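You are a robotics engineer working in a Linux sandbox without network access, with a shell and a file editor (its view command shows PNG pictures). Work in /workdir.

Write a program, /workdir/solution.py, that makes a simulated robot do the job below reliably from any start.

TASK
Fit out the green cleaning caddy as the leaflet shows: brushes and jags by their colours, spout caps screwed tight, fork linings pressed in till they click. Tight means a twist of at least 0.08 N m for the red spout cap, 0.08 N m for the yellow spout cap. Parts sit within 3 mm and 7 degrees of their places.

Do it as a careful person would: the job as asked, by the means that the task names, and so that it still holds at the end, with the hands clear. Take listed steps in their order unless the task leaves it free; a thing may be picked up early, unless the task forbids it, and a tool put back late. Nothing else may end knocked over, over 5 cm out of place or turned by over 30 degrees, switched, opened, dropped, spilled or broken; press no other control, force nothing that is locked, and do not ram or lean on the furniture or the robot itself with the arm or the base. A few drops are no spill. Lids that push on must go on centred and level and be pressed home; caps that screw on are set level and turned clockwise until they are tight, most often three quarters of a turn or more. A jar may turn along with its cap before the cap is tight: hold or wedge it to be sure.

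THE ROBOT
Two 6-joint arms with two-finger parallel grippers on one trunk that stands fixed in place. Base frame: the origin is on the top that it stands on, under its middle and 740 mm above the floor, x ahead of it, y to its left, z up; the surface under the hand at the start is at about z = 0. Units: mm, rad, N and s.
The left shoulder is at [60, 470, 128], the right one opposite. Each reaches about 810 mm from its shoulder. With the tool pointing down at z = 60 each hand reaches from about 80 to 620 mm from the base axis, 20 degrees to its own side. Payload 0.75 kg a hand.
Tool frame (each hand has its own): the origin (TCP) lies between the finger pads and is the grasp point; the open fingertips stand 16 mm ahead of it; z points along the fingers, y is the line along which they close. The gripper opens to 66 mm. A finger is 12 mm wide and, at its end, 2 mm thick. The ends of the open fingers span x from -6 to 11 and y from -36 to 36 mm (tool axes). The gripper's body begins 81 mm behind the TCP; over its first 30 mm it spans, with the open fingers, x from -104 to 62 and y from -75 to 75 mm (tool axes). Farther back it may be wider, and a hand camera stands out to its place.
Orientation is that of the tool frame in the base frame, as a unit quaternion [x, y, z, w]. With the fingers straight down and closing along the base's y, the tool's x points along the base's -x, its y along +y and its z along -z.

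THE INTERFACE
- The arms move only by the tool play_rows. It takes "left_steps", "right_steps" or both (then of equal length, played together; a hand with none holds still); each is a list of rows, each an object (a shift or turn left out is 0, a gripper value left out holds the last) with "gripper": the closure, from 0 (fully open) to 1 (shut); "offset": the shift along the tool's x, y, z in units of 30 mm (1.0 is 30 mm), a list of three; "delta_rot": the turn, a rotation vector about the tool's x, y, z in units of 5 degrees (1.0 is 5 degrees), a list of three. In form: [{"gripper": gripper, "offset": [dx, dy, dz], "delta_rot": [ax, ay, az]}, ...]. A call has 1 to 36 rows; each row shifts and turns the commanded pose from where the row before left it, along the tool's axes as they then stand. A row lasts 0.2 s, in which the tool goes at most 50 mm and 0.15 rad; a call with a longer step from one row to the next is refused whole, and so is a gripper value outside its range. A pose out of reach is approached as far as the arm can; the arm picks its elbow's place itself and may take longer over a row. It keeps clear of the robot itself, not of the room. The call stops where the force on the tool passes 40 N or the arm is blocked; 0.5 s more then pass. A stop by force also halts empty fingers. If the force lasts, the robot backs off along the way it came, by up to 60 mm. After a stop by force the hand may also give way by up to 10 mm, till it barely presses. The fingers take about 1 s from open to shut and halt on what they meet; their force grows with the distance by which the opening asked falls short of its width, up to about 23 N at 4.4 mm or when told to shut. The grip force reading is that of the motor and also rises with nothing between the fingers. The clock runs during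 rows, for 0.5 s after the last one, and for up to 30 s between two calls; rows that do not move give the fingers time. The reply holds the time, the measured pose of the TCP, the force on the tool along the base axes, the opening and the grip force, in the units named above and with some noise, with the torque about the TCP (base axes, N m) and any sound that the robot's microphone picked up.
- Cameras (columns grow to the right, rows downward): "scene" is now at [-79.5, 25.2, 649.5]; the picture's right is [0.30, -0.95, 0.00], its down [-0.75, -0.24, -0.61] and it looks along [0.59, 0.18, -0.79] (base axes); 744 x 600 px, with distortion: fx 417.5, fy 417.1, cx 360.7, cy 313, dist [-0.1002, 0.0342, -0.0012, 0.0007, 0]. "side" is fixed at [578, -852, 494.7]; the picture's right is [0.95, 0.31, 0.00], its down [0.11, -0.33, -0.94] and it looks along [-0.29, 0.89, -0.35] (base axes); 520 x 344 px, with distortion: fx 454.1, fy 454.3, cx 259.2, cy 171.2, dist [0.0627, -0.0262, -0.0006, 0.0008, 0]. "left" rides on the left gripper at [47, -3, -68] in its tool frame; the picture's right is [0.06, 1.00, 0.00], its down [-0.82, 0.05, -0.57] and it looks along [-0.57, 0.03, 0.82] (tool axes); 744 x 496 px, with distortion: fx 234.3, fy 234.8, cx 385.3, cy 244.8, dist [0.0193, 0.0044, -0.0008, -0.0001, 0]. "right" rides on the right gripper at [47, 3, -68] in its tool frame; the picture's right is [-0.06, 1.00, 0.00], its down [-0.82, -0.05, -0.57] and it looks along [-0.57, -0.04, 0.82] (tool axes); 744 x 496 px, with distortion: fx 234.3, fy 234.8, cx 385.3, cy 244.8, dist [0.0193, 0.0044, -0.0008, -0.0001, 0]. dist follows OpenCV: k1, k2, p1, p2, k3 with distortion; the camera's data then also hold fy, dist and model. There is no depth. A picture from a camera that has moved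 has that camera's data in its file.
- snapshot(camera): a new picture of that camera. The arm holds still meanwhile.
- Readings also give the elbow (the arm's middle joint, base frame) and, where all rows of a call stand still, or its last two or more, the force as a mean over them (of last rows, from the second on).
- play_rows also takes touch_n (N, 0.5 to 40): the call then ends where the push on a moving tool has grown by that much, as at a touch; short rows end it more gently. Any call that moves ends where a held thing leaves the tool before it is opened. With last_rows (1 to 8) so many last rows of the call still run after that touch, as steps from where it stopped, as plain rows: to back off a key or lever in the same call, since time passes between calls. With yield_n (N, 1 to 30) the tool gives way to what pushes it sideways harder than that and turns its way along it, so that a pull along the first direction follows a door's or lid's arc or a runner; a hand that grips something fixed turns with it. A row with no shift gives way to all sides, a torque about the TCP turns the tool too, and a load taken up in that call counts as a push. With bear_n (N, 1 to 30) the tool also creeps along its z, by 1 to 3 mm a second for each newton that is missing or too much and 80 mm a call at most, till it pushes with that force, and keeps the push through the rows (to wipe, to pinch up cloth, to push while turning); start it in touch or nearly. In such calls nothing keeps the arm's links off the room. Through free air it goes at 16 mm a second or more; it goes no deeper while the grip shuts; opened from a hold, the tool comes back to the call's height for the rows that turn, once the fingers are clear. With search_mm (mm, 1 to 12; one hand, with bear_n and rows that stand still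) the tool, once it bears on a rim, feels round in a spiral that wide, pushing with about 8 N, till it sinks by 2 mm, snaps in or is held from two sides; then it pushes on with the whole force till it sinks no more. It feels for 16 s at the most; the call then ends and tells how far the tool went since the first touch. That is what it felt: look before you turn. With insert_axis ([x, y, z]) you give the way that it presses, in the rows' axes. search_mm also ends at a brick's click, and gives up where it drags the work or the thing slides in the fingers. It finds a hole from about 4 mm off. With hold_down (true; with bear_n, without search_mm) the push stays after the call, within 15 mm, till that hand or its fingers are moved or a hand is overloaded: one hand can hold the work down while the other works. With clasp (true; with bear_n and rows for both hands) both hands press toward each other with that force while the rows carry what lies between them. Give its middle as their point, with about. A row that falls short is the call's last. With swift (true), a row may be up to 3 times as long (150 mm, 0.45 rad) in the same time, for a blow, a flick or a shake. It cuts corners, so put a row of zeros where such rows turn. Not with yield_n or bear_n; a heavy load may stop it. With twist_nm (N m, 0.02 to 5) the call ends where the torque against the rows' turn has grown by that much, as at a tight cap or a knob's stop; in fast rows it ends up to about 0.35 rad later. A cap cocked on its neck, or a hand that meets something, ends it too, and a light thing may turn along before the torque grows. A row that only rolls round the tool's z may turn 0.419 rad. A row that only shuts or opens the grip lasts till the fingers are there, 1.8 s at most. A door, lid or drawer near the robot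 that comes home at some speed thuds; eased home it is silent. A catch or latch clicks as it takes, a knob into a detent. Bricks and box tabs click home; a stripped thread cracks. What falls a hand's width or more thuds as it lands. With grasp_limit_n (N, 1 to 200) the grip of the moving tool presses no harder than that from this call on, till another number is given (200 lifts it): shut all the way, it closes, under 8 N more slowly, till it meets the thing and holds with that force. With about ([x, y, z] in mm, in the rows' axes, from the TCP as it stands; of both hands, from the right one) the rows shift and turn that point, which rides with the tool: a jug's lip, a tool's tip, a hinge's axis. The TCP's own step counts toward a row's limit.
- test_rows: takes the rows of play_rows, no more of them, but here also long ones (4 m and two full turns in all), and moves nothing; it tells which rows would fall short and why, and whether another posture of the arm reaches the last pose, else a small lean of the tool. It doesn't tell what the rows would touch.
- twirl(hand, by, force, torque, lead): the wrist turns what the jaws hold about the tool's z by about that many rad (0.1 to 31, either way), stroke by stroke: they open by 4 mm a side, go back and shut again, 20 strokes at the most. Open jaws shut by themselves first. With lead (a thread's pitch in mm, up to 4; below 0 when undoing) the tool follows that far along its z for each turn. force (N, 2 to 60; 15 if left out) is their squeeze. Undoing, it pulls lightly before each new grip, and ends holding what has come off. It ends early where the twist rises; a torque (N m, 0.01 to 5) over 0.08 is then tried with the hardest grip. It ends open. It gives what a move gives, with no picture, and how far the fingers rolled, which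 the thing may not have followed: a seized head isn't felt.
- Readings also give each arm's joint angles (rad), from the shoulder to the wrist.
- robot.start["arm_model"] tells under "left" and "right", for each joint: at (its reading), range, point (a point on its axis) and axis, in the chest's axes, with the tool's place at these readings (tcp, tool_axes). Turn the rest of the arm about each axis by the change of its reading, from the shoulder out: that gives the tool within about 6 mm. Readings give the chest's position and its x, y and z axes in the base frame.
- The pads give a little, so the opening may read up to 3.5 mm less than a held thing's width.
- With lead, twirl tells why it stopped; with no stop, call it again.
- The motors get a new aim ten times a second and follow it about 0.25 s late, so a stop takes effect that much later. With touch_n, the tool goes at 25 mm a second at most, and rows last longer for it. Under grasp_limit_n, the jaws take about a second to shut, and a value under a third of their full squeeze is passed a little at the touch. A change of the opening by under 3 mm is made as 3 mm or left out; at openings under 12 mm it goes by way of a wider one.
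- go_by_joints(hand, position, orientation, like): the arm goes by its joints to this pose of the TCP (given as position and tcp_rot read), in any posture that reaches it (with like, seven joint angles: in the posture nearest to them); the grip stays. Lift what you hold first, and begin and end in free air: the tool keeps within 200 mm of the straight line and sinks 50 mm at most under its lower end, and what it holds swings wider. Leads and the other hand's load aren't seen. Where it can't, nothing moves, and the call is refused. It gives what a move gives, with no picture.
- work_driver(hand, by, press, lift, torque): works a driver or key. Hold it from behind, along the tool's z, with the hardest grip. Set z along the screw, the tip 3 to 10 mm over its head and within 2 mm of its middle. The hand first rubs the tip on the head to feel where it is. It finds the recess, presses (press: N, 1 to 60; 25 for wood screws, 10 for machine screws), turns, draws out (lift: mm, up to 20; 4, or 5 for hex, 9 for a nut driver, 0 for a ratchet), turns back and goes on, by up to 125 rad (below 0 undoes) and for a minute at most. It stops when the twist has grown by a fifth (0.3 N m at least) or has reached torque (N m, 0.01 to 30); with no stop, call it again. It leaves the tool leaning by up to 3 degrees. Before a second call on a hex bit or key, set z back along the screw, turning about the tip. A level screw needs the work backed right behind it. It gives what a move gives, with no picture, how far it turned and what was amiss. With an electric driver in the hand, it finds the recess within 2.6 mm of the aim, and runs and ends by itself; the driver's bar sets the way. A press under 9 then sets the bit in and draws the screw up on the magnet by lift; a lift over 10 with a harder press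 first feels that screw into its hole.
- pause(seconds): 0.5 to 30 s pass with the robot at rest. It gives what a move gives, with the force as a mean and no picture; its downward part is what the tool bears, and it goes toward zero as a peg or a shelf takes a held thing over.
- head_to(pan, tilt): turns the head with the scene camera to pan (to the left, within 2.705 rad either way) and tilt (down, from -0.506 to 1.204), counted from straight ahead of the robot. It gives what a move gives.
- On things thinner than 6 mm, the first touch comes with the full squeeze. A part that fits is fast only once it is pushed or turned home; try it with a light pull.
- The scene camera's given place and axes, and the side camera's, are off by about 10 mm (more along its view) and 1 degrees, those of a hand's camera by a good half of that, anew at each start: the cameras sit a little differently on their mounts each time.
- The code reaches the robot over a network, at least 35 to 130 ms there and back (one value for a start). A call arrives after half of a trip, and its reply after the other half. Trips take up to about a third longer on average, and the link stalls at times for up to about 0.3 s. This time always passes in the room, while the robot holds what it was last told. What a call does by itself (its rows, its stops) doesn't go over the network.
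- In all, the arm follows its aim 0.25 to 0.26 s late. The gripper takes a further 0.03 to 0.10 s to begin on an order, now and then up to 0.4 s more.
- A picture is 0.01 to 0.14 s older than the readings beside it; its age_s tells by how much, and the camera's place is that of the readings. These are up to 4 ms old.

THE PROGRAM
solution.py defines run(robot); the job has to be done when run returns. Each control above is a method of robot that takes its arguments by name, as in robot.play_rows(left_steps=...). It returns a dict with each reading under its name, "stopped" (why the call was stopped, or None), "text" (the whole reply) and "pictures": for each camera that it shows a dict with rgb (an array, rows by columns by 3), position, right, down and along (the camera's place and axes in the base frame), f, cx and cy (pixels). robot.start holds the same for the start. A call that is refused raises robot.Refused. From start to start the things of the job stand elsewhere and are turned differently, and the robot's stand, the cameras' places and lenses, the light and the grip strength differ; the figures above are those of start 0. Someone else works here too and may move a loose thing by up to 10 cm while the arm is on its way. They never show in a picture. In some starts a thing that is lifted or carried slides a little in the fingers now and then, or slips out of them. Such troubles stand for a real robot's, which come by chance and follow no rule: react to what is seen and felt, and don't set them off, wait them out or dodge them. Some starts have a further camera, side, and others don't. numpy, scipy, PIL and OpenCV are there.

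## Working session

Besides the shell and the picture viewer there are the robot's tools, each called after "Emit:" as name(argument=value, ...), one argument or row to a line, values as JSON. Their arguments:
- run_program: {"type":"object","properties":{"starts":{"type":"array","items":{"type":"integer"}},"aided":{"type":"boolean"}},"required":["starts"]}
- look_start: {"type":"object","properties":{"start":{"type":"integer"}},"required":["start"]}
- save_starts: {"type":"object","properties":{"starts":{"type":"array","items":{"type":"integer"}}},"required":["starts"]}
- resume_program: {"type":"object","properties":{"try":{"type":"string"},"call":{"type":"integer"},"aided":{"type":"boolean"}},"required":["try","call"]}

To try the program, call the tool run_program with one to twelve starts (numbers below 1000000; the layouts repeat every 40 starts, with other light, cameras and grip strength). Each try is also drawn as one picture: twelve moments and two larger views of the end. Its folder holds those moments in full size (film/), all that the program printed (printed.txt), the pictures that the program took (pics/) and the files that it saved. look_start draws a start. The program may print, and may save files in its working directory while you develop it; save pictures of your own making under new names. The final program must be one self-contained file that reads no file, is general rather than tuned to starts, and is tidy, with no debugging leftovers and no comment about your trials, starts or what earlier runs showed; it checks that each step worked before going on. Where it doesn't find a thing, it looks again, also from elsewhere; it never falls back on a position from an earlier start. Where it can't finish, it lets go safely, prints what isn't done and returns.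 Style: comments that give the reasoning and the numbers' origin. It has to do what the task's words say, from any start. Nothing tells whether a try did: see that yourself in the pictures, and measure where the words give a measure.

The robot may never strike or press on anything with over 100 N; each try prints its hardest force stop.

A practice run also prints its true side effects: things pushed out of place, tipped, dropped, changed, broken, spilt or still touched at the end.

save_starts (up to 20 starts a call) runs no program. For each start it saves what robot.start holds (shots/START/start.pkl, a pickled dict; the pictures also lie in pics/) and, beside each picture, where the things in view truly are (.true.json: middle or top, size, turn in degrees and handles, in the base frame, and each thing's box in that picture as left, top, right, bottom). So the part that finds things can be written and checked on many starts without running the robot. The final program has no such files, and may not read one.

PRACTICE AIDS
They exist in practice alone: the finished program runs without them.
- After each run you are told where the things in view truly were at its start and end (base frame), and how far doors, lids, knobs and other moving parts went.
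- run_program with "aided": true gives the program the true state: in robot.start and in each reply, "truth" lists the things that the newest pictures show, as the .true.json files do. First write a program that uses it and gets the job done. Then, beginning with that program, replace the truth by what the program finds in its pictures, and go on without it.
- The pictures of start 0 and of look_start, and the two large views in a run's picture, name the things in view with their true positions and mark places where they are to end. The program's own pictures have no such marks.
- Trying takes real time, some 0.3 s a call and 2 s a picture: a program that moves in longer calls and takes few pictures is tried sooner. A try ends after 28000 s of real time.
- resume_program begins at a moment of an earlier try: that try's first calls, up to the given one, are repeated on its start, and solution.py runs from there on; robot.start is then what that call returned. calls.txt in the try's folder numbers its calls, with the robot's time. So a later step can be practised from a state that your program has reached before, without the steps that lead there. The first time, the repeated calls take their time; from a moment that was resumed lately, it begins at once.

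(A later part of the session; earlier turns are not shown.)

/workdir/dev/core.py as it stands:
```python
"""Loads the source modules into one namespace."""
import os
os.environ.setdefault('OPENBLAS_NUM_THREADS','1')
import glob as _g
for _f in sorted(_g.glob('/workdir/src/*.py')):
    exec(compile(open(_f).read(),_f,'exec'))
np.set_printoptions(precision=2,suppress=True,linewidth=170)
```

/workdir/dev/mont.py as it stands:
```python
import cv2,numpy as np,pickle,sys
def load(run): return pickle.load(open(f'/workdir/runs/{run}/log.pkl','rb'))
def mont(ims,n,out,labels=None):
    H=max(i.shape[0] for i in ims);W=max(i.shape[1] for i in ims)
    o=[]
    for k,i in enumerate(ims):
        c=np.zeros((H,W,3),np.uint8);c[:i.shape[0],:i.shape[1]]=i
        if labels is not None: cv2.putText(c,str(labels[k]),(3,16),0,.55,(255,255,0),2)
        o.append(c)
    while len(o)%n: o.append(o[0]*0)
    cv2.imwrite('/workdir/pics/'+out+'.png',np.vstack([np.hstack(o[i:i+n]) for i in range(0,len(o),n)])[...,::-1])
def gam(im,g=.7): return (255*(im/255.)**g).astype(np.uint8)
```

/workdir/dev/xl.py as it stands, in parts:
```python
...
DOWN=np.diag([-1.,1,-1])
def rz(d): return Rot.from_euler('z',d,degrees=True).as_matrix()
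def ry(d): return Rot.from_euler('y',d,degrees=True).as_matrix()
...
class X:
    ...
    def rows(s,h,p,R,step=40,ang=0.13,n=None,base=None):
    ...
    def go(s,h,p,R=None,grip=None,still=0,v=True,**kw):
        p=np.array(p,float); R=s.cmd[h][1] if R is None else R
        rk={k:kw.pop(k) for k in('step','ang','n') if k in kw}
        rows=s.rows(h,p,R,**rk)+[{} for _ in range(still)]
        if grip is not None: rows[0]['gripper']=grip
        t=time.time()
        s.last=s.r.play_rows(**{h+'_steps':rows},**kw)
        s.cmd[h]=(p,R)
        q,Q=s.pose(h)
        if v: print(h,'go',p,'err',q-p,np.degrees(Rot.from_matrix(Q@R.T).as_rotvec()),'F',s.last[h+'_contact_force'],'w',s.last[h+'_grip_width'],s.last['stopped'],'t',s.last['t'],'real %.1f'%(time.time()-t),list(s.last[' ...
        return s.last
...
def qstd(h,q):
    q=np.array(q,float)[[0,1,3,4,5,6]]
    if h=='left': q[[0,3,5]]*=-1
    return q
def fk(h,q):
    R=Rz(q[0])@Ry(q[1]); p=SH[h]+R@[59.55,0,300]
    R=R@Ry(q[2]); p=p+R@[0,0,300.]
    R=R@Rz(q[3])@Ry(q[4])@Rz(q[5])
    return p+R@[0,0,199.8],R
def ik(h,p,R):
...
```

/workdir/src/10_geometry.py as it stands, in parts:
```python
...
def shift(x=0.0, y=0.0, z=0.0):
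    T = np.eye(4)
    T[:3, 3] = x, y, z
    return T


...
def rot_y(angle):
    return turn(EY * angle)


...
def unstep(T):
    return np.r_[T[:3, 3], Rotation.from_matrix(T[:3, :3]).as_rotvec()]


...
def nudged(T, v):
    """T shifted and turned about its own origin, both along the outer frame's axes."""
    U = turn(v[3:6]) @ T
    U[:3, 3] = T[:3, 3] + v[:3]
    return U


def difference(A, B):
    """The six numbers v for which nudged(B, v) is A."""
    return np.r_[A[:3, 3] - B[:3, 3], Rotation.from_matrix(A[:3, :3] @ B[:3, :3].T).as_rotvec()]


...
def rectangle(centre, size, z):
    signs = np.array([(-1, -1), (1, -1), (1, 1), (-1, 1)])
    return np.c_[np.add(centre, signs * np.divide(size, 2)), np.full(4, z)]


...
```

View /workdir/start0/pics/000_scene.png

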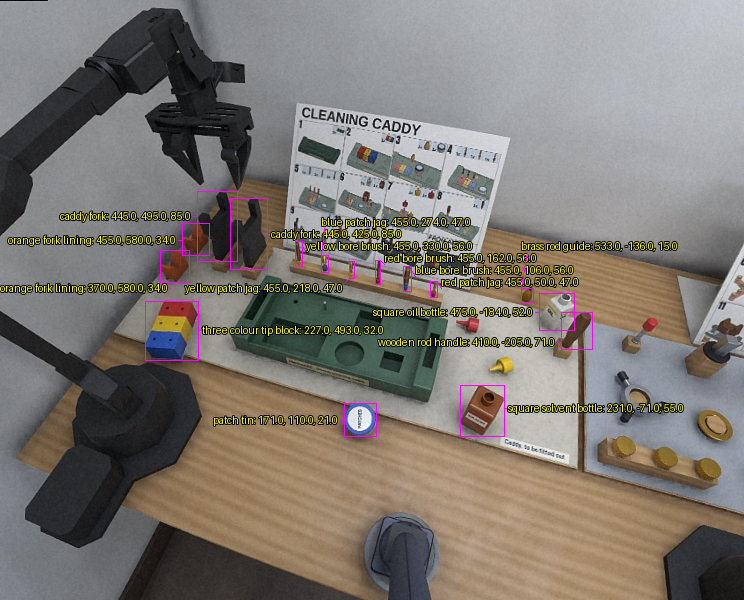

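View /workdir/start0/pics/000_side.png

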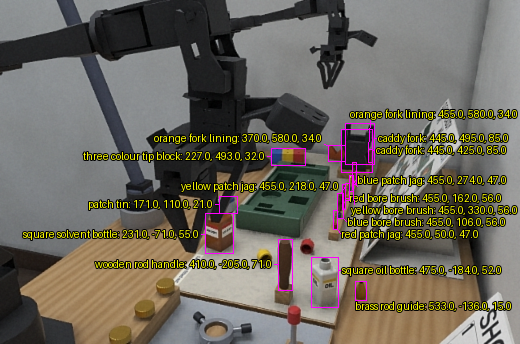

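View /workdir/pics/leaf0.png

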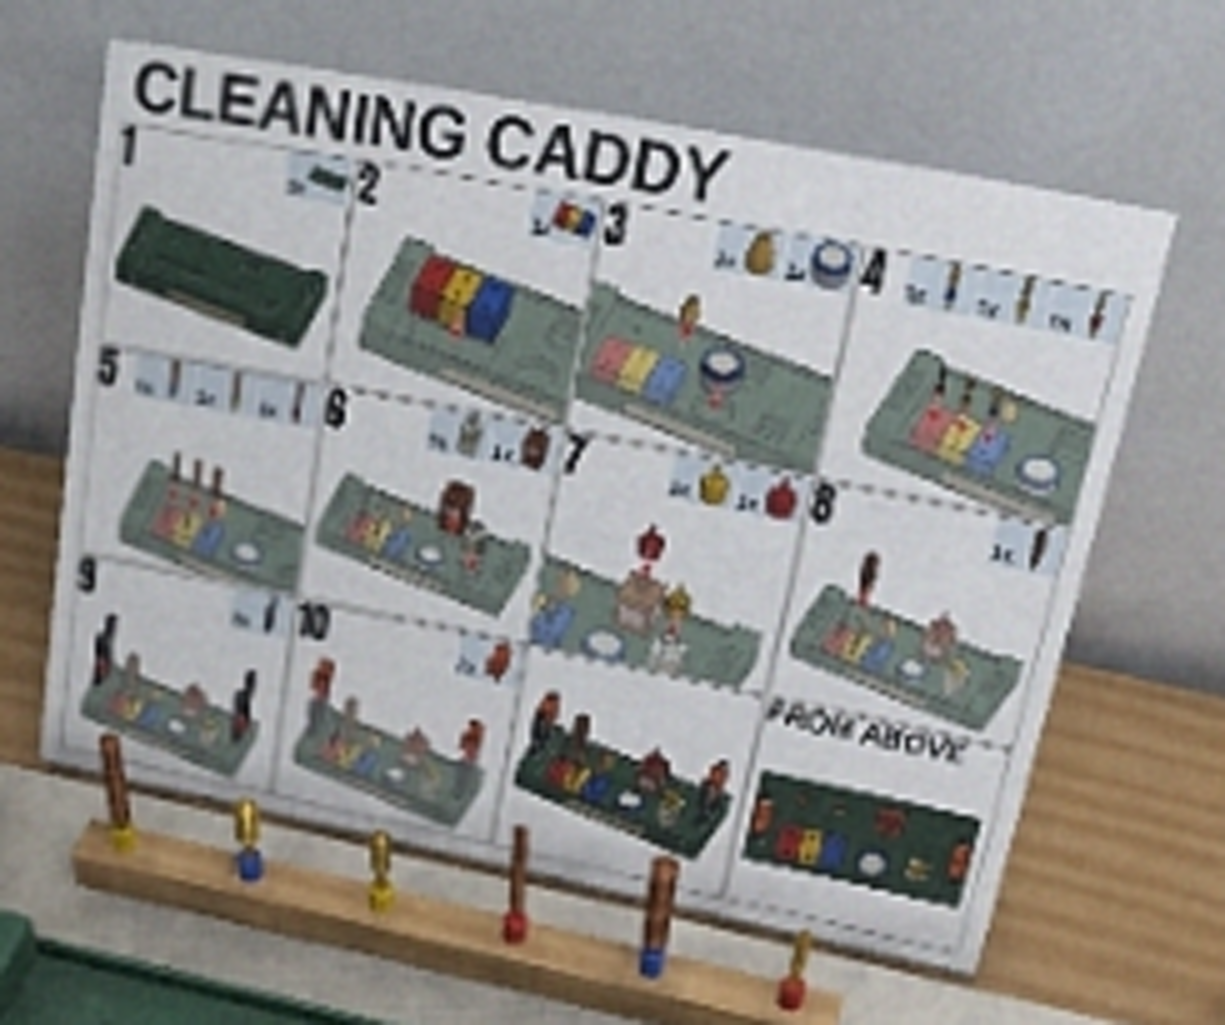

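```bash
cd /workdir; cat > /tmp/tab.py <<'E'
import json,glob,collections
for s in range(40):
    seen={}
    for f in glob.glob(f'shots/{s}/pics/*.true.json'):
        for t in json.load(open(f))['things']: seen[(t['name'],tuple(t['centre']))]=t
    sh=[t['centre'][1] for k,t in seen.items() if k[0]=='caddy fork']; sh=min(sh)-425
    o=[]
    for n,a in(('square solvent bottle','S'),('square oil bottle','O'),('patch tin','T'),('brass rod guide','G'),('orange fork lining','L'),('wooden rod handle','H')):
        for k,t in seen.items():
            if k[0]==n: o.append('%s(%d,%d,%d y%d t%d)'%(a,*t['centre'],t['yaw'],t['tilt']) if a!='H' else 'H%d'%t['centre'][1])
    print(s,sh,' '.join(o))
E
python3 /tmp/tab.py
```

```text
0 0.0 S(231,-71,55 y-107 t0) O(475,-184,52 y-140 t0) T(171,110,21 y17 t16) G(533,-136,15 y-124 t0) L(455,580,34 y-90 t0) L(370,580,34 y-90 t0) H-205
1 0.0 S(446,-69,55 y20 t0) O(600,-129,17 y-8 t90) T(209,-72,27 y-18 t0) G(326,-163,27 y-84 t0) L(488,573,25 y41 t90) L(383,561,25 y103 t90) H-205
2 0.0 S(480,-13,55 y94 t0) O(196,-91,52 y173 t0) T(476,-163,27 y45 t0) G(206,27,27 y-168 t0) L(514,559,22 y0 t98) L(351,520,25 y138 t90) H-205
3 50.0 S(101,160,22 y-106 t90) O(566,-51,17 y64 t90) T(211,-109,27 y84 t0) G(500,-60,27 y0 t0) L(404,642,25 y112 t90) L(334,571,25 y-7 t90) H-155
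4 0.0 S(468,-175,55 y-76 t0) O(527,-52,40 y-173 t0) T(208,-161,27 y114 t0) G(393,-55,27 y171 t0) L(475,573,25 y100 t90) L(364,559,25 y86 t90) H-205
5 0.0 S(442,-20,55 y-54 t0) O(261,-75,52 y44 t0) T(167,2,15 y-84 t0) G(369,-185,27 y-149 t0) L(475,592,25 y-48 t90) L(328,599,25 y111 t90) H-205
6 0.0 S(552,-127,43 y163 t0) O(319,-212,52 y-107 t0) T(197,-83,27 y-153 t0) G(413,70,27 y150 t0) L(455,580,34 y-90 t0) L(392,542,25 y-115 t90) H-205
7 0.0 S(390,-45,55 y0 t0) O(584,-133,17 y-106 t90) T(172,-130,21 y33 t16) G(255,-182,27 y-105 t0) L(456,609,25 y76 t90) L(369,537,25 y72 t90) H-205
8 50.0 S(317,-53,55 y39 t0) O(209,-30,52 y177 t0) T(166,41,15 y-29 t0) G(339,-158,27 y180 t0) L(480,652,25 y44 t90) L(370,630,34 y-90 t0) H-155
9 0.0 S(443,-14,55 y71 t0) O(403,-150,52 y162 t0) T(172,67,21 y54 t16) G(232,-42,27 y38 t0) L(455,580,34 y-90 t0) L(370,580,34 y-90 t0) H-205
10 0.0 S(481,-93,55 y-118 t0) O(594,-131,17 y-66 t90) T(263,-192,27 y59 t0) G(379,-98,27 y-50 t0) L(492,565,25 y-60 t90) L(331,601,25 y96 t90) H-205
11 0.0 S(533,-131,43 y1 t0) O(166,-138,40 y-59 t0) T(446,-33,27 y67 t0) G(414,-146,27 y-33 t0) L(488,584,25 y-49 t90) L(364,602,25 y74 t90) H-205
12 50.0 S(595,30,25 y-9 t86) O(169,-114,40 y112 t0) T(172,14,21 y-133 t16) G(200,-67,27 y76 t0) L(489,621,25 y40 t90) L(370,630,34 y-90 t0) H-155
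13 -50.0 S(583,-215,22 y151 t90) O(201,-127,52 y146 t0) T(168,175,15 y-145 t0) G(466,-262,27 y-99 t0) L(489,542,25 y-29 t90) L(429,515,25 y-18 t90) H-255
14 100.0 S(335,-73,55 y-96 t0) O(197,76,52 y-125 t0) T(174,287,21 y4 t17) G(389,3,27 y-28 t0) L(499,674,25 y-39 t90) L(406,698,25 y25 t90) H-105
15 0.0 S(378,-36,55 y-33 t0) O(198,-156,52 y119 t0) T(200,-78,27 y128 t0) G(446,-46,27 y-28 t0) L(479,562,25 y170 t90) L(370,580,34 y-90 t0) H-205
16 0.0 S(594,-204,22 y148 t90) O(248,-211,52 y-14 t0) T(183,-119,23 y-43 t24) G(539,-63,8 y113 t102) L(473,558,25 y108 t90) L(351,554,25 y61 t90) H-205
17 0.0 S(579,-226,22 y-7 t90) O(211,-109,52 y-170 t0) T(544,-69,15 y-26 t0) G(225,-182,27 y-67 t0) L(512,600,23 y0 t72) L(372,560,25 y67 t90) H-205
18 -50.0 S(536,-119,43 y-110 t0) O(489,-211,52 y-10 t0) T(180,1,22 y-157 t21) G(461,-78,27 y-71 t0) L(476,521,25 y113 t90) L(370,530,34 y-90 t0) H-255
19 0.0 S(581,-219,22 y111 t90) O(240,-164,52 y-51 t0) T(426,-65,27 y-112 t0) G(368,-22,27 y176 t0) L(445,579,25 y-117 t90) L(346,558,25 y33 t90) H-205
20 100.0 S(409,36,55 y-5 t0) O(480,-64,52 y89 t0) T(166,143,15 y2 t0) G(498,56,27 y179 t0) L(433,660,25 y152 t90) L(370,680,34 y-90 t0) H-105
21 50.0 S(593,-68,22 y172 t90) O(417,-63,52 y35 t0) T(172,-53,21 y102 t16) G(347,-137,27 y-136 t0) L(443,651,25 y59 t90) L(360,572,25 y-49 t90) H-155
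22 -50.0 S(209,-109,55 y97 t0) O(533,-125,40 y-90 t0) T(183,3,23 y-14 t24) G(302,-121,27 y119 t0) L(493,548,25 y-14 t90) L(413,548,25 y-118 t90) H-255
23 0.0 S(457,-93,55 y-102 t0) O(114,-4,17 y77 t90) T(166,-143,15 y177 t0) G(516,-155,15 y77 t0) L(455,580,34 y-90 t0) L(354,536,25 y-118 t90) H-205
24 0.0 S(474,-63,55 y147 t0) O(549,-138,40 y63 t0) T(182,-108,23 y67 t22) G(311,-207,27 y36 t0) L(502,574,25 y2 t90) L(335,510,25 y1 t90) H-205
25 100.0 S(260,-56,55 y131 t0) O(399,-48,52 y-122 t0) T(218,60,27 y103 t0) G(551,50,15 y46 t0) L(455,680,34 y-90 t0) L(370,680,34 y-90 t0) H-105
26 100.0 S(414,47,55 y-168 t0) O(540,34,40 y-158 t0) T(170,255,21 y-63 t15) G(213,25,27 y-21 t0) L(361,665,25 y-44 t90) H-105
27 0.0 S(466,-65,55 y14 t0) O(435,-1,52 y-50 t0) T(187,-126,25 y75 t30) G(491,7,27 y-81 t0) L(471,558,25 y-164 t90) L(338,524,25 y155 t90) H-205
28 100.0 S(531,-100,43 y95 t0) O(478,66,52 y173 t0) T(226,-38,27 y23 t0) G(323,-19,27 y97 t0) L(475,687,25 y65 t90) L(329,688,25 y22 t90) H-105
29 100.0 S(285,-64,55 y6 t0) O(474,-50,52 y-146 t0) T(544,-47,15 y-88 t0) G(167,166,15 y167 t0) L(488,699,25 y84 t90) L(332,628,25 y179 t90) H-105
30 0.0 S(577,-72,22 y129 t90) O(275,-59,52 y123 t0) T(181,98,23 y-89 t22) G(314,-146,27 y37 t0) L(479,582,25 y133 t90) L(370,580,34 y-90 t0) H-205
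31 0.0 S(307,-50,55 y-73 t0) O(237,-130,52 y61 t0) T(167,-6,15 y156 t0) G(453,-82,27 y-85 t0) L(475,541,25 y-119 t90) L(370,580,34 y-90 t0) H-205
32 0.0 S(232,-161,55 y-138 t0) O(467,-203,52 y93 t0) T(543,-157,15 y165 t0) G(518,-50,15 y92 t0) L(455,580,34 y-90 t0) L(370,580,34 y-90 t0) H-205
33 100.0 S(129,188,22 y-180 t90) O(463,-101,52 y-127 t0) T(221,-98,27 y-104 t0) G(548,13,15 y-21 t0) L(455,680,34 y-90 t0) L(340,662,25 y-68 t90) H-105
34 100.0 S(575,-77,22 y-156 t90) O(479,11,52 y-81 t0) T(216,40,27 y111 t0) G(215,-105,27 y167 t0) L(455,680,34 y-90 t0) L(362,643,25 y-56 t90) H-105
35 0.0 S(97,-153,22 y-35 t90) O(282,-177,52 y178 t0) T(179,53,22 y18 t20) G(538,-105,15 y24 t0) L(455,580,34 y-90 t0) L(370,580,34 y-90 t0) H-205
36 -50.0 S(503,-250,55 y111 t0) O(545,-127,40 y-112 t0) T(218,-252,27 y135 t0) G(494,-157,27 y-78 t0) L(501,531,25 y30 t90) L(408,538,25 y42 t90) H-255
37 0.0 S(496,-140,55 y-64 t0) O(538,-72,40 y-19 t0) T(176,125,22 y5 t18) G(236,-18,27 y18 t0) L(455,580,34 y-90 t0) L(370,580,34 y-90 t0) H-205
38 100.0 S(586,77,25 y-90 t87) O(470,-61,52 y-112 t0) T(232,-42,27 y-63 t0) G(166,91,9 y82 t90) L(359,656,25 y-17 t90) H-105
39 100.0 S(128,-17,22 y179 t90) O(479,-68,52 y-87 t0) T(255,-40,27 y-108 t0) G(444,21,27 y49 t0) L(476,709,25 y81 t90) L(345,694,25 y46 t90) H-105
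```

```bash
cd /workdir
cp /tmp/tab.py dev/tab.py
cat > solution.py <<'E'
import sys,os
sys.path.insert(0,'/workdir/dev')
from xl import *
def run(robot):
    x=X(robot); rng=np.random.default_rng(int(robot.start['left_position'][0]*10)); L=[]
    H=('left','right')
    def both(Q,still=0,n=None,tag=''):
        P={h:fk(h,Q[h]) for h in H}
        m=n or max(len(x.rows(h,*P[h])) for h in H)
        x.last=robot.play_rows(**{h+'_steps':x.rows(h,*P[h],n=m)+[{}]*still for h in H})
        x.cmd=P
        L.append((tag,dict(Q),m,still,{k:v for k,v in x.last.items() if k!='pictures'}))
        if x.last['stopped']: print(x.last['stopped'])
    bases=[({'left':((330,400,230),DOWN),'right':((330,-400,230),DOWN)}),
           ({'left':((330,170,200),rz(-30)@DOWN),'right':((220,-330,150),rz(60)@DOWN)}),
           ({'left':((300,250,200),rz(-50)@ry(-45)@DOWN),'right':((420,-130,220),rz(40)@ry(-30)@DOWN)}),
           ({'left':((250,450,150),rz(70)@DOWN),'right':((330,-20,200),rz(60)@DOWN)})]
    for b in bases:
        Q0={h:ik(h,np.array(b[h][0],float),b[h][1]) for h in H}
        both(Q0,tag='base'); both(Q0,tag='wait');both(Q0,still=8,tag='wait')
        Q=dict(Q0)
        for i in range(30):
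            a=rng.choice([.002,.005,.01,.03])
            Q={h:Q0[h]+.7*(Q[h]-Q0[h])+a*rng.normal(size=6)*[1,1,1,2,2,2] for h in H}
            both(Q,still=rng.choice([0,0,2,4]),tag='rand')
            if i%6==0: both(Q,still=4,tag='wait')
    pickle.dump((L,{k:v for k,v in robot.start.items() if k!='pictures'}),open('log.pkl','wb'))
E
```

```text
(no output)
```

Emit:
run_program(
  starts=[0,4],
)

```text
start 0: the program ran to its end; ended at 200 s after 152 calls; force stops 0; side effects: none; picture: runs/006_start0/film.png
truly, at the start (base frame, mm): caddy fork middle [445.0, 425.0, 85.0], turned -90.0 degrees; caddy fork middle [445.0, 495.0, 85.0], turned -90.0 degrees; three colour tip block middle [227.0, 493.0, 32.0], turned -166.0 degrees; red bore brush middle [455.0, 162.0, 56.0], turned -90.0 degrees; yellow bore brush middle [455.0, 330.0, 56.0], turned -90.0 degrees; blue bore brush middle [455.0, 106.0, 56.0], turned -90.0 degrees; red patch jag middle [455.0, 50.0, 47.0], turned -90.0 degrees; yellow patch jag middle [455.0, 218.0, 47.0], turned -90.0 degrees; blue patch jag middle [455.0, 274.0, 47.0], turned -90.0 degrees; square solvent bottle middle [231.0, -71.0, 55.0], turned -107.0 degrees; square oil bottle middle [475.0, -184.0, 52.0], turned -140.0 degrees; patch tin middle [171.0, 110.0, 21.0], turned 17.0 degrees; wooden rod handle middle [410.0, -205.0, 71.0], turned -90.0 degrees; brass rod guide middle [533.0, -136.0, 15.0], turned -124.0 degrees; orange fork lining middle [455.0, 580.0, 34.0], turned -90.0 degrees; orange fork lining middle [370.0, 580.0, 34.0], turned -90.0 degrees
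truly, at the end (base frame, mm): caddy fork middle [445.0, 425.0, 85.0], turned -90.0 degrees; caddy fork middle [445.0, 495.0, 85.0], turned -90.0 degrees; three colour tip block middle [227.0, 493.0, 32.0], turned -166.0 degrees; red bore brush middle [455.0, 162.0, 56.0], turned -90.0 degrees; yellow bore brush middle [455.0, 330.0, 56.0], turned -90.0 degrees; blue bore brush middle [455.0, 106.0, 56.0], turned -90.0 degrees; red patch jag middle [455.0, 50.0, 47.0], turned -90.0 degrees; yellow patch jag middle [455.0, 218.0, 47.0], turned -90.0 degrees; blue patch jag middle [455.0, 274.0, 47.0], turned -90.0 degrees; square solvent bottle middle [231.0, -71.0, 55.0], turned -107.0 degrees; square oil bottle middle [475.0, -184.0, 52.0], turned -140.0 degrees; patch tin middle [171.0, 110.0, 21.0], turned 17.0 degrees; wooden rod handle middle [410.0, -205.0, 71.0], turned -90.0 degrees; brass rod guide middle [533.0, -136.0, 15.0], turned -124.0 degrees; orange fork lining middle [455.0, 580.0, 34.0], turned -90.0 degrees; orange fork lining middle [370.0, 580.0, 34.0], turned -90.0 degrees

start 4: the program ran to its end; ended at 183 s after 152 calls; force stops 0; side effects: none; picture: runs/006_start4/film.png
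truly, at the start (base frame, mm): caddy fork middle [445.0, 425.0, 85.0], turned -90.0 degrees; caddy fork middle [445.0, 495.0, 85.0], turned -90.0 degrees; three colour tip block middle [327.0, 444.0, 32.0], turned -113.0 degrees; red bore brush middle [455.0, 162.0, 56.0], turned -90.0 degrees; yellow bore brush middle [455.0, 330.0, 56.0], turned -90.0 degrees; blue bore brush middle [455.0, 106.0, 56.0], turned -90.0 degrees; red patch jag middle [455.0, 50.0, 47.0], turned -90.0 degrees; yellow patch jag middle [455.0, 218.0, 47.0], turned -90.0 degrees; blue patch jag middle [455.0, 274.0, 47.0], turned -90.0 degrees; square solvent bottle middle [468.0, -175.0, 55.0], turned -76.0 degrees; square oil bottle middle [527.0, -52.0, 40.0], turned -173.0 degrees; patch tin middle [208.0, -161.0, 27.0], turned 114.0 degrees; wooden rod handle middle [410.0, -205.0, 71.0], turned -90.0 degrees; brass rod guide middle [393.0, -55.0, 27.0], turned 171.0 degrees; orange fork lining middle [475.0, 573.0, 25.0], turned 100.0 degrees; orange fork lining middle [364.0, 559.0, 25.0], turned 86.0 degrees
truly, at the end (base frame, mm): caddy fork middle [445.0, 425.0, 85.0], turned -90.0 degrees; caddy fork middle [445.0, 495.0, 85.0], turned -90.0 degrees; three colour tip block middle [327.0, 444.0, 32.0], turned -113.0 degrees; red bore brush middle [455.0, 162.0, 56.0], turned -90.0 degrees; yellow bore brush middle [455.0, 330.0, 56.0], turned -90.0 degrees; blue bore brush middle [455.0, 106.0, 56.0], turned -90.0 degrees; red patch jag middle [455.0, 50.0, 47.0], turned -90.0 degrees; yellow patch jag middle [455.0, 218.0, 47.0], turned -90.0 degrees; blue patch jag middle [455.0, 274.0, 47.0], turned -90.0 degrees; square solvent bottle middle [468.0, -175.0, 55.0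], turned -76.0 degrees; square oil bottle middle [527.0, -52.0, 40.0], turned -173.0 degrees; patch tin middle [208.0, -161.0, 27.0], turned 114.0 degrees; wooden rod handle middle [410.0, -205.0, 71.0], turned -90.0 degrees; brass rod guide middle [393.0, -55.0, 27.0], turned 171.0 degrees; orange fork lining middle [475.0, 573.0, 25.0], turned 100.0 degrees; orange fork lining middle [364.0, 559.0, 25.0], turned 86.0 degrees
```

```bash
cd /workdir/dev; cat > fr.py <<'E'
from mont import *
import xl
from scipy.spatial.transform import Rotation as Rot
from scipy.optimize import least_squares
np.set_printoptions(precision=1,suppress=True,linewidth=170)
import matplotlib; matplotlib.use('Agg')
import matplotlib.pyplot as plt
fig,ax=plt.subplots(4,6,figsize=(18,11))
for r,(run,h) in enumerate([(a,h) for a in('006_start0','006_start4') for h in('left','right')]):
    L,st=load(run)
    C=np.array([l[1][h] for l in L]);Q=np.array([xl.qstd(h,l[4][h+'_joint angles']) for l in L])
    e=np.array([xl.fk(h,q)[0]-l[4][h+'_position'] for q,l in zip(Q,L)]);print(e.mean(0),e.std(0))
    for j in range(6): ax[r,j].plot(1000*(Q-C)[:,j],'.-',lw=.4);ax[r,j].grid()
plt.tight_layout();plt.savefig('../pics/a.png',dpi=80)
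L,st=load('006_start0');h='left'
for l in L[:45]: print(l[0],l[2],l[3],l[4]['t'],1000*(l[1][h]-L[0][1][h]),1000*(xl.qstd(h,l[4][h+'_joint angles'])-l[1][h]),l[4][h+'_contact_force'])
E
python3 fr.py
```

```text
Traceback (most recent call last):
  File "/workdir/dev/fr.py", line 6, in <module>
    import matplotlib; matplotlib.use('Agg')
    ^^^^^^^^^^^^^^^^^
ModuleNotFoundError: No module named 'matplotlib'
```

```bash
cd /workdir/dev; cat > plot.py <<'E'
import cv2,numpy as np
COL=[(255,0,0),(0,140,0),(0,0,255),(200,120,0),(160,0,160),(0,150,150)]
def plot(series,w=300,h=220,title='',line=True):
    im=np.full((h,w,3),255,np.uint8)
    S=[(np.arange(len(s)),np.array(s,float)) if np.ndim(s)==1 else (np.array(s[0],float),np.array(s[1],float)) for s in series]
    X=np.concatenate([s[0] for s in S]);Y=np.concatenate([s[1] for s in S])
    x0,x1,y0,y1=X.min(),X.max()+1e-9,Y.min(),Y.max()+1e-9
    f=lambda x,y:np.c_[5+(x-x0)/(x1-x0)*(w-10),h-15-(y-y0)/(y1-y0)*(h-30)].round().astype(int)
    st=10**np.floor(np.log10(y1-y0));st=st/2 if (y1-y0)/st<3 else st
    for y in np.arange(np.ceil(y0/st)*st,y1,st):
        v=f(np.array([x0]),np.array([y]))[0,1];cv2.line(im,(0,v),(w,v),(215,215,215));cv2.putText(im,'%g'%round(y,6),(0,v),0,.35,(0,0,0))
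    for k,(x,y) in enumerate(S):
        P=f(x,y)
        if line: cv2.polylines(im,[P],False,COL[k%6],1,cv2.LINE_AA)
        for p in P: cv2.circle(im,tuple(p),1,COL[k%6],-1)
    cv2.putText(im,title+' x %.3g..%.3g'%(x0,x1),(40,11),0,.4,(0,0,0));cv2.rectangle(im,(0,0),(w-1,h-1),(0,0,0))
    return im
E
cat > fr.py <<'E'
from mont import *
from plot import plot
import xl
np.set_printoptions(precision=1,suppress=True,linewidth=170)
I=[]
for r,(run,h) in enumerate([(a,h) for a in('006_start0','006_start4') for h in('left','right')]):
    L,st=load(run)
    C=np.array([l[1][h] for l in L]);Q=np.array([xl.qstd(h,l[4][h+'_joint angles']) for l in L])
    e=np.array([xl.fk(h,q)[0]-l[4][h+'_position'] for q,l in zip(Q,L)]);print(e.mean(0),e.std(0))
    for j in range(6): I.append(plot([1000*(Q-C)[:,j]],260,220))
mont(I,6,'a')
L,st=load('006_start0');h='left'
for l in L[:24]: print(l[0],l[2],l[3],l[4]['t'],1000*(l[1][h]-L[0][1][h]),1000*(xl.qstd(h,l[4][h+'_joint angles'])-l[1][h]),l[4][h+'_contact_force'])
E
python3 fr.py
```

```text
[-0.  -0.  -0.1] [0.2 0.2 0.3]
[-0.1 -0.  -0.1] [0.2 0.2 0.4]
[-0.   0.  -0.1] [0.2 0.2 0.3]
[-0.1 -0.  -0.1] [0.3 0.2 0.3]
base 3 0 1.2 [0. 0. 0. 0. 0. 0.] [ 0.7  9.8 -8.7  2.   9.3 -1.3] [2.8, 0.0, 1.6]
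wait 1 0 2.1 [0. 0. 0. 0. 0. 0.] [ 0.7  9.8 -5.7  2.   7.3 -1.3] [3.6, -0.1, 1.8]
wait 1 8 4.5 [0. 0. 0. 0. 0. 0.] [ 0.7  7.8 -3.7  2.   6.3 -1.3] [2.0, -0.4, 1.2]
rand 1 0 5.4 [ 4.1 -8.3 -3.1 10.1 -3.2 -9.2] [-0.4  8.1 -0.6 -5.1  2.5  5.9] [2.7, -0.9, 1.2]
wait 1 4 7.0 [ 4.1 -8.3 -3.1 10.1 -3.2 -9.2] [-0.4  6.1  1.4 -3.1  0.5  2.9] [1.0, -0.7, 1.3]
rand 1 0 7.9 [ 28.7  10.   18.9 -41.4   2.2  30.5] [-5.  -7.2 -6.7  6.4 -2.9 -6.8] [0.4, -0.3, 0.0]
rand 1 0 8.8 [ 20.    8.4  11.2 -26.6   2.3  14.7] [ 3.6 -5.6  1.  -6.4 -3.   4.9] [-1.1, 0.3, 0.5]
rand 1 2 10.1 [ 13.2   3.8   9.1 -17.8   4.5   7.6] [ 4.5 -0.9  3.2 -6.2 -5.2  0.1] [0.6, -0.4, -0.5]
rand 1 0 10.9 [  5.9  10.4  10.1 -34.4  13.6  17.8] [ 1.8 -5.6  2.1  3.4 -4.4 -5.1] [-1.7, 0.3, -0.8]
rand 1 4 12.6 [ 11.2   2.1   9.7 -20.2  13.5  15.4] [-3.6  4.7  2.5 -3.8  0.8 -0.7] [0.7, -0.6, -0.9]
rand 1 2 13.8 [  3.2  -4.7  10.5 -27.8   3.7  -6.8] [-0.5  9.5  1.7  3.8  7.6 -3.5] [2.2, -0.8, -0.2]
wait 1 4 15.4 [  3.2  -4.7  10.5 -27.8   3.7  -6.8] [-0.5  9.5  1.7  3.8  7.6 -3.5] [2.1, 0.5, 0.2]
rand 1 2 16.7 [ -1.    0.1 -19.7 -14.5 -15.1   7.8] [-0.3  4.7 11.  -1.5  1.4 -4.2] [0.5, -0.1, -2.1]
rand 1 0 17.6 [ -9.1  -2.1 -17.8   0.3   0.4 -34. ] [ 0.8  5.   7.  -3.3 -3.1  1.7] [-0.1, 0.8, -1.8]
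rand 1 2 18.8 [  9.6 -31.4   6.1 -14.4  22.3 -17.8] [-1.9 10.3 -5.8  0.4 -6.  -2.5] [3.4, -1.0, 0.0]
rand 1 0 19.8 [ -8.5 -28.1  23.6  -1.6  11.2 -16.7] [ 0.2  5.  -8.3 -1.4  5.1 -3.7] [1.9, -0.1, 2.0]
rand 1 2 21.0 [ -1.8 -15.4   9.5  -1.3  34.4 -39.5] [-6.5 -7.7  5.8 -1.7 -7.2 -3.9] [-1.4, 0.0, -0.7]
rand 1 4 22.7 [ -3.7 -12.5   9.4  -0.7  24.7 -26.8] [-0.6 -6.7  5.8 -1.3  2.6 -3.6] [-1.6, 0.4, -0.1]
wait 1 4 24.4 [ -3.7 -12.5   9.4  -0.7  24.7 -26.8] [-0.6 -5.7  4.8 -1.3  0.6 -3.6] [-1.7, 0.5, -0.1]
rand 1 4 26.0 [ -1.8 -10.6   2.9   4.4  14.8 -21.7] [-2.6 -3.5  7.3 -2.4  8.5 -2.6] [-2.0, 0.2, -1.1]
rand 1 0 26.8 [-2.9 -6.7  3.4  0.8 10.8 -6.7] [-1.5 -6.4  4.8 -0.8  5.5  2.4] [-2.2, 0.7, -2.2]
rand 1 2 28.1 [ -0.9 -10.9   5.5   0.6   4.2   4.2] [-3.5 -2.3  2.7 -0.6  2.1 -0.5] [-0.1, -0.6, -0.5]
rand 1 2 29.3 [ 64.2  15.8  -3.8 -24.1 -93.3  30.4] [-5.5 -3.9  7.   7.1  4.6 -1.7] [-2.8, -0.4, -1.0]
rand 1 0 30.2 [  66.    -0.1   58.1  -38.9 -100.2  101. ] [-0.3  8.  -7.9  0.9  1.5  2.7] [3.0, -0.8, 1.1]
```

View /workdir/pics/a.png

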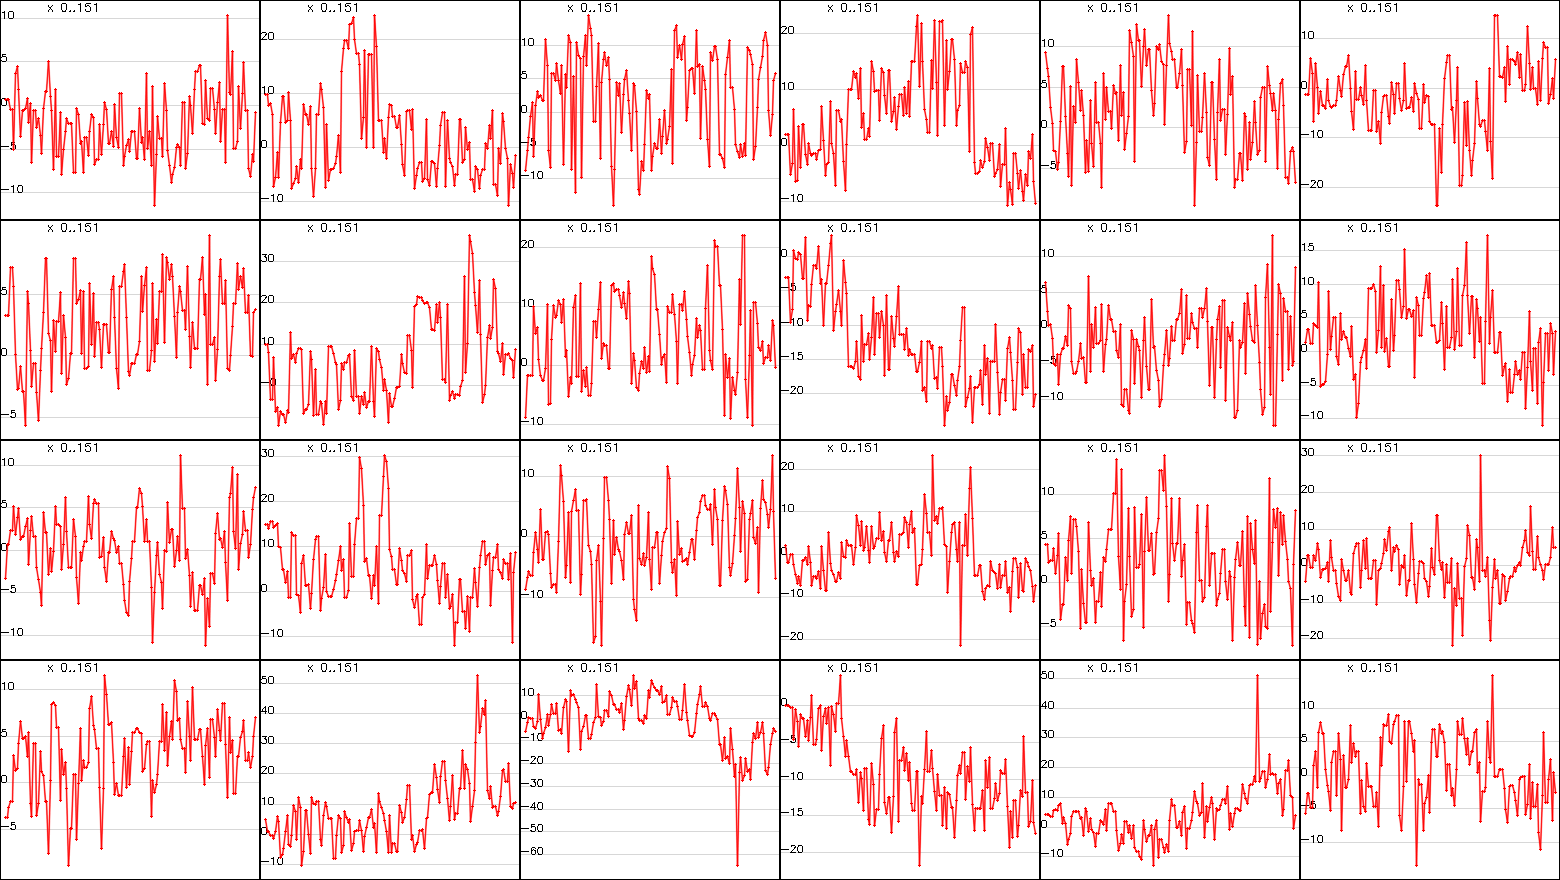

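```bash
cd /workdir/dev; cat > fr2.py <<'E'
from mont import *
from plot import plot
import xl
from scipy.spatial.transform import Rotation as Rot
np.set_printoptions(precision=1,suppress=True,linewidth=170)
def jac(h,q):
    p,R=xl.fk(h,q);J=[]
    for d in np.eye(6)*1e-6:
        p2,R2=xl.fk(h,q+d);J.append(np.r_[(p2-p)/1000,Rot.from_matrix(R2@R.T).as_rotvec()]/1e-6)
    return np.array(J).T
I=[]
for r,(run,h) in enumerate([(a,h) for a in('006_start0','006_start4') for h in('left','right')]):
    L,st=load(run)
    C=np.array([l[1][h] for l in L]);Q=np.array([xl.qstd(h,l[4][h+'_joint angles']) for l in L])
    T=np.array([jac(h,q).T@np.r_[l[4][h+'_contact_force'],l[4][h+'_ft_torque']] for q,l in zip(Q,L)])
    for j in range(6): I.append(plot([(T[k*38:k*38+38,j],1000*(Q-C)[k*38:k*38+38,j]) for k in range(4)],260,220,line=False))
mont(I,6,'a')
print(L[5][4]['text'])
E
python3 fr2.py
```

```text
t: 8.4
left_position: [332.1, 398.6, 228.4]
left_tcp_rot: [-0.003, 1.0, 0.0, -0.003]
left_contact_force: [2.5, -0.3, 0.4]
left_mean force: [2.1, -0.4, 0.54]
left_ft_torque: [0.02, 0.11, -0.04]
left_grip_width: 66.1
left_grasp_force: 0.1
left_joint angles: [0.255, -0.253, 0.0, 1.841, 0.002, 1.559, 0.262]
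left_elbow: [43.1, 474.1, 433.0]
right_position: [329.0, -398.6, 229.1]
right_tcp_rot: [0.009, 1.0, 0.003, -0.003]
right_contact_force: [1.9, 0.1, 2.1]
right_mean force: [2.16, 0.41, 1.9]
right_ft_torque: [-0.05, 0.08, 0.04]
right_grip_width: 66.1
right_grasp_force: 0.0
right_joint angles: [0.255, -0.265, 0.0, 1.85, 0.007, 1.562, 0.272]
right_elbow: [40.1, -474.9, 433.0]
left joints allow a turn about the tool's z of: [3.316, -2.793]
right joints allow a turn about the tool's z of: [2.793, -3.316]
chest position: [-0.0, 0.1, 127.9]
chest axes: [[1.0, 0.0, 0.0], [0.0, 1.0, 0.0], [0.0, 0.0, 1.0]]
head pan, tilt: [0.33, 0.949]
```

View /workdir/pics/a.png

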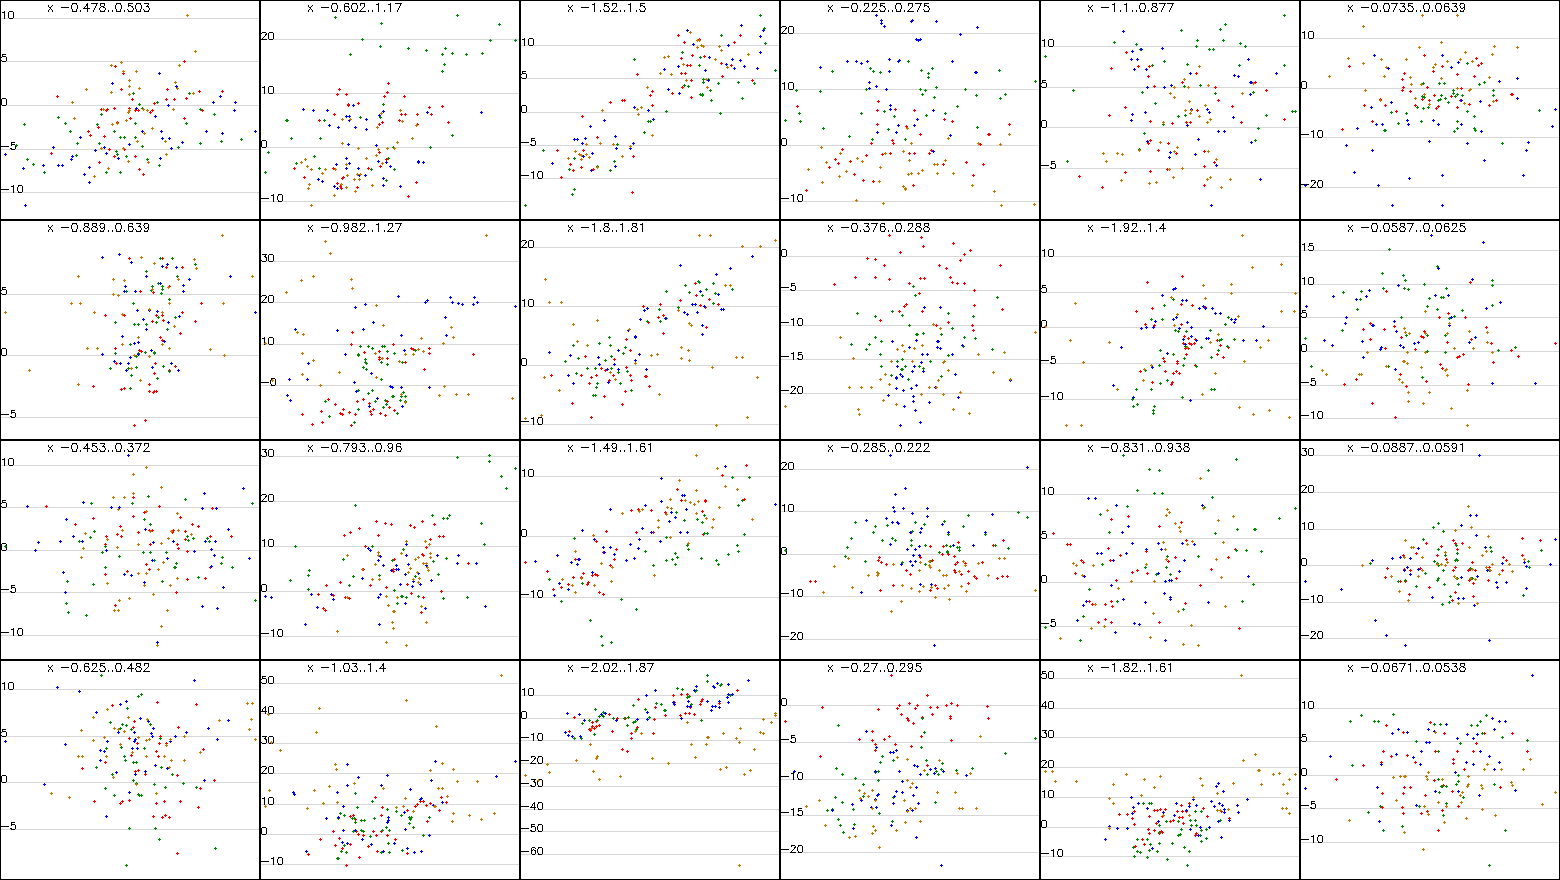

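```bash
cd /workdir/dev; cat > fr3.py <<'E'
from core import *
from mont import *
from plot import plot
import xl
from scipy.optimize import least_squares
np.set_printoptions(precision=1,suppress=True,linewidth=170)
def FK(h,q):
    p,R=xl.fk(h,q);T=shift(*p);T[:3,:3]=R;return T
def qread(h,r):
    q=xl.qstd(h,r[h+'_joint angles']);T=shift(*r[h+'_position']);T[:3,:3]=Rotation.from_quat(r[h+'_tcp_rot']).as_matrix()
    return least_squares(lambda x:np.r_[(x-q)/.0003,difference(FK(h,x),T)/[.08,.08,.08,.0006,.0006,.0006]],q).x
def data(run,h):
    L,st=load(run)
    Q=np.array([qread(h,l[4]) for l in L])
    T0=shift(*st[h+'_position']);T0[:3,:3]=Rotation.from_quat(st[h+'_tcp_rot']).as_matrix()
    M=[inv(T0)@FK(h,l[1][h]) for l in L]
    def C(x): return np.array([xl.ik(h,T[:3,3],T[:3,:3]) for T in (nudged(T0,x)@m for m in M)])
    x=least_squares(lambda x:(C(x)-Q)[:,[0,3,4,5]].ravel().tolist()+(C(x)-Q)[:38,[1,2]].ravel().tolist(),np.zeros(6),x_scale=[1,1,1,.003,.003,.003]).x
    print(x*[1,1,1,1e3,1e3,1e3],1000*unstep(nudged(T0,x)@rot_y(np.pi))[3:])
    return L,Q,C(x)
if __name__=='__main__':
  I=[];D=[]
  for r,(run,h) in enumerate([(a,h) for a in('006_start0','006_start4') for h in('left','right')]):
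    L,Q,C=data(run,h);D.append((L,Q,C))
    for j in range(6): I.append(plot([(np.clip(1000*(C[1:]-Q[:-1]),-30,30)[k*38:k*38+37,j],1000*(C-Q)[1:][k*38:k*38+37,j]) for k in range(4)],260,220,line=False))
  mont(I,6,'a');pickle.dump(D,open('fr.pkl','wb'))
E
python3 fr3.py
```

```text
[-0.8 -0.1  2.5 -0.1 -6.4 -0.6] [ 5.9  5.6 -0.6]
[  0.1  -0.3   3.6  -3.6 -13.7  -0. ] [-5.6  0.3 -0. ]
[ 0.5 -0.1  1.3 -1.7 -1.7  1.4] [ 4.3  6.3 -0.6]
[  1.9   0.9   3.8  -0.6 -11.4   1.4] [-4.6  2.6  1.3]
```

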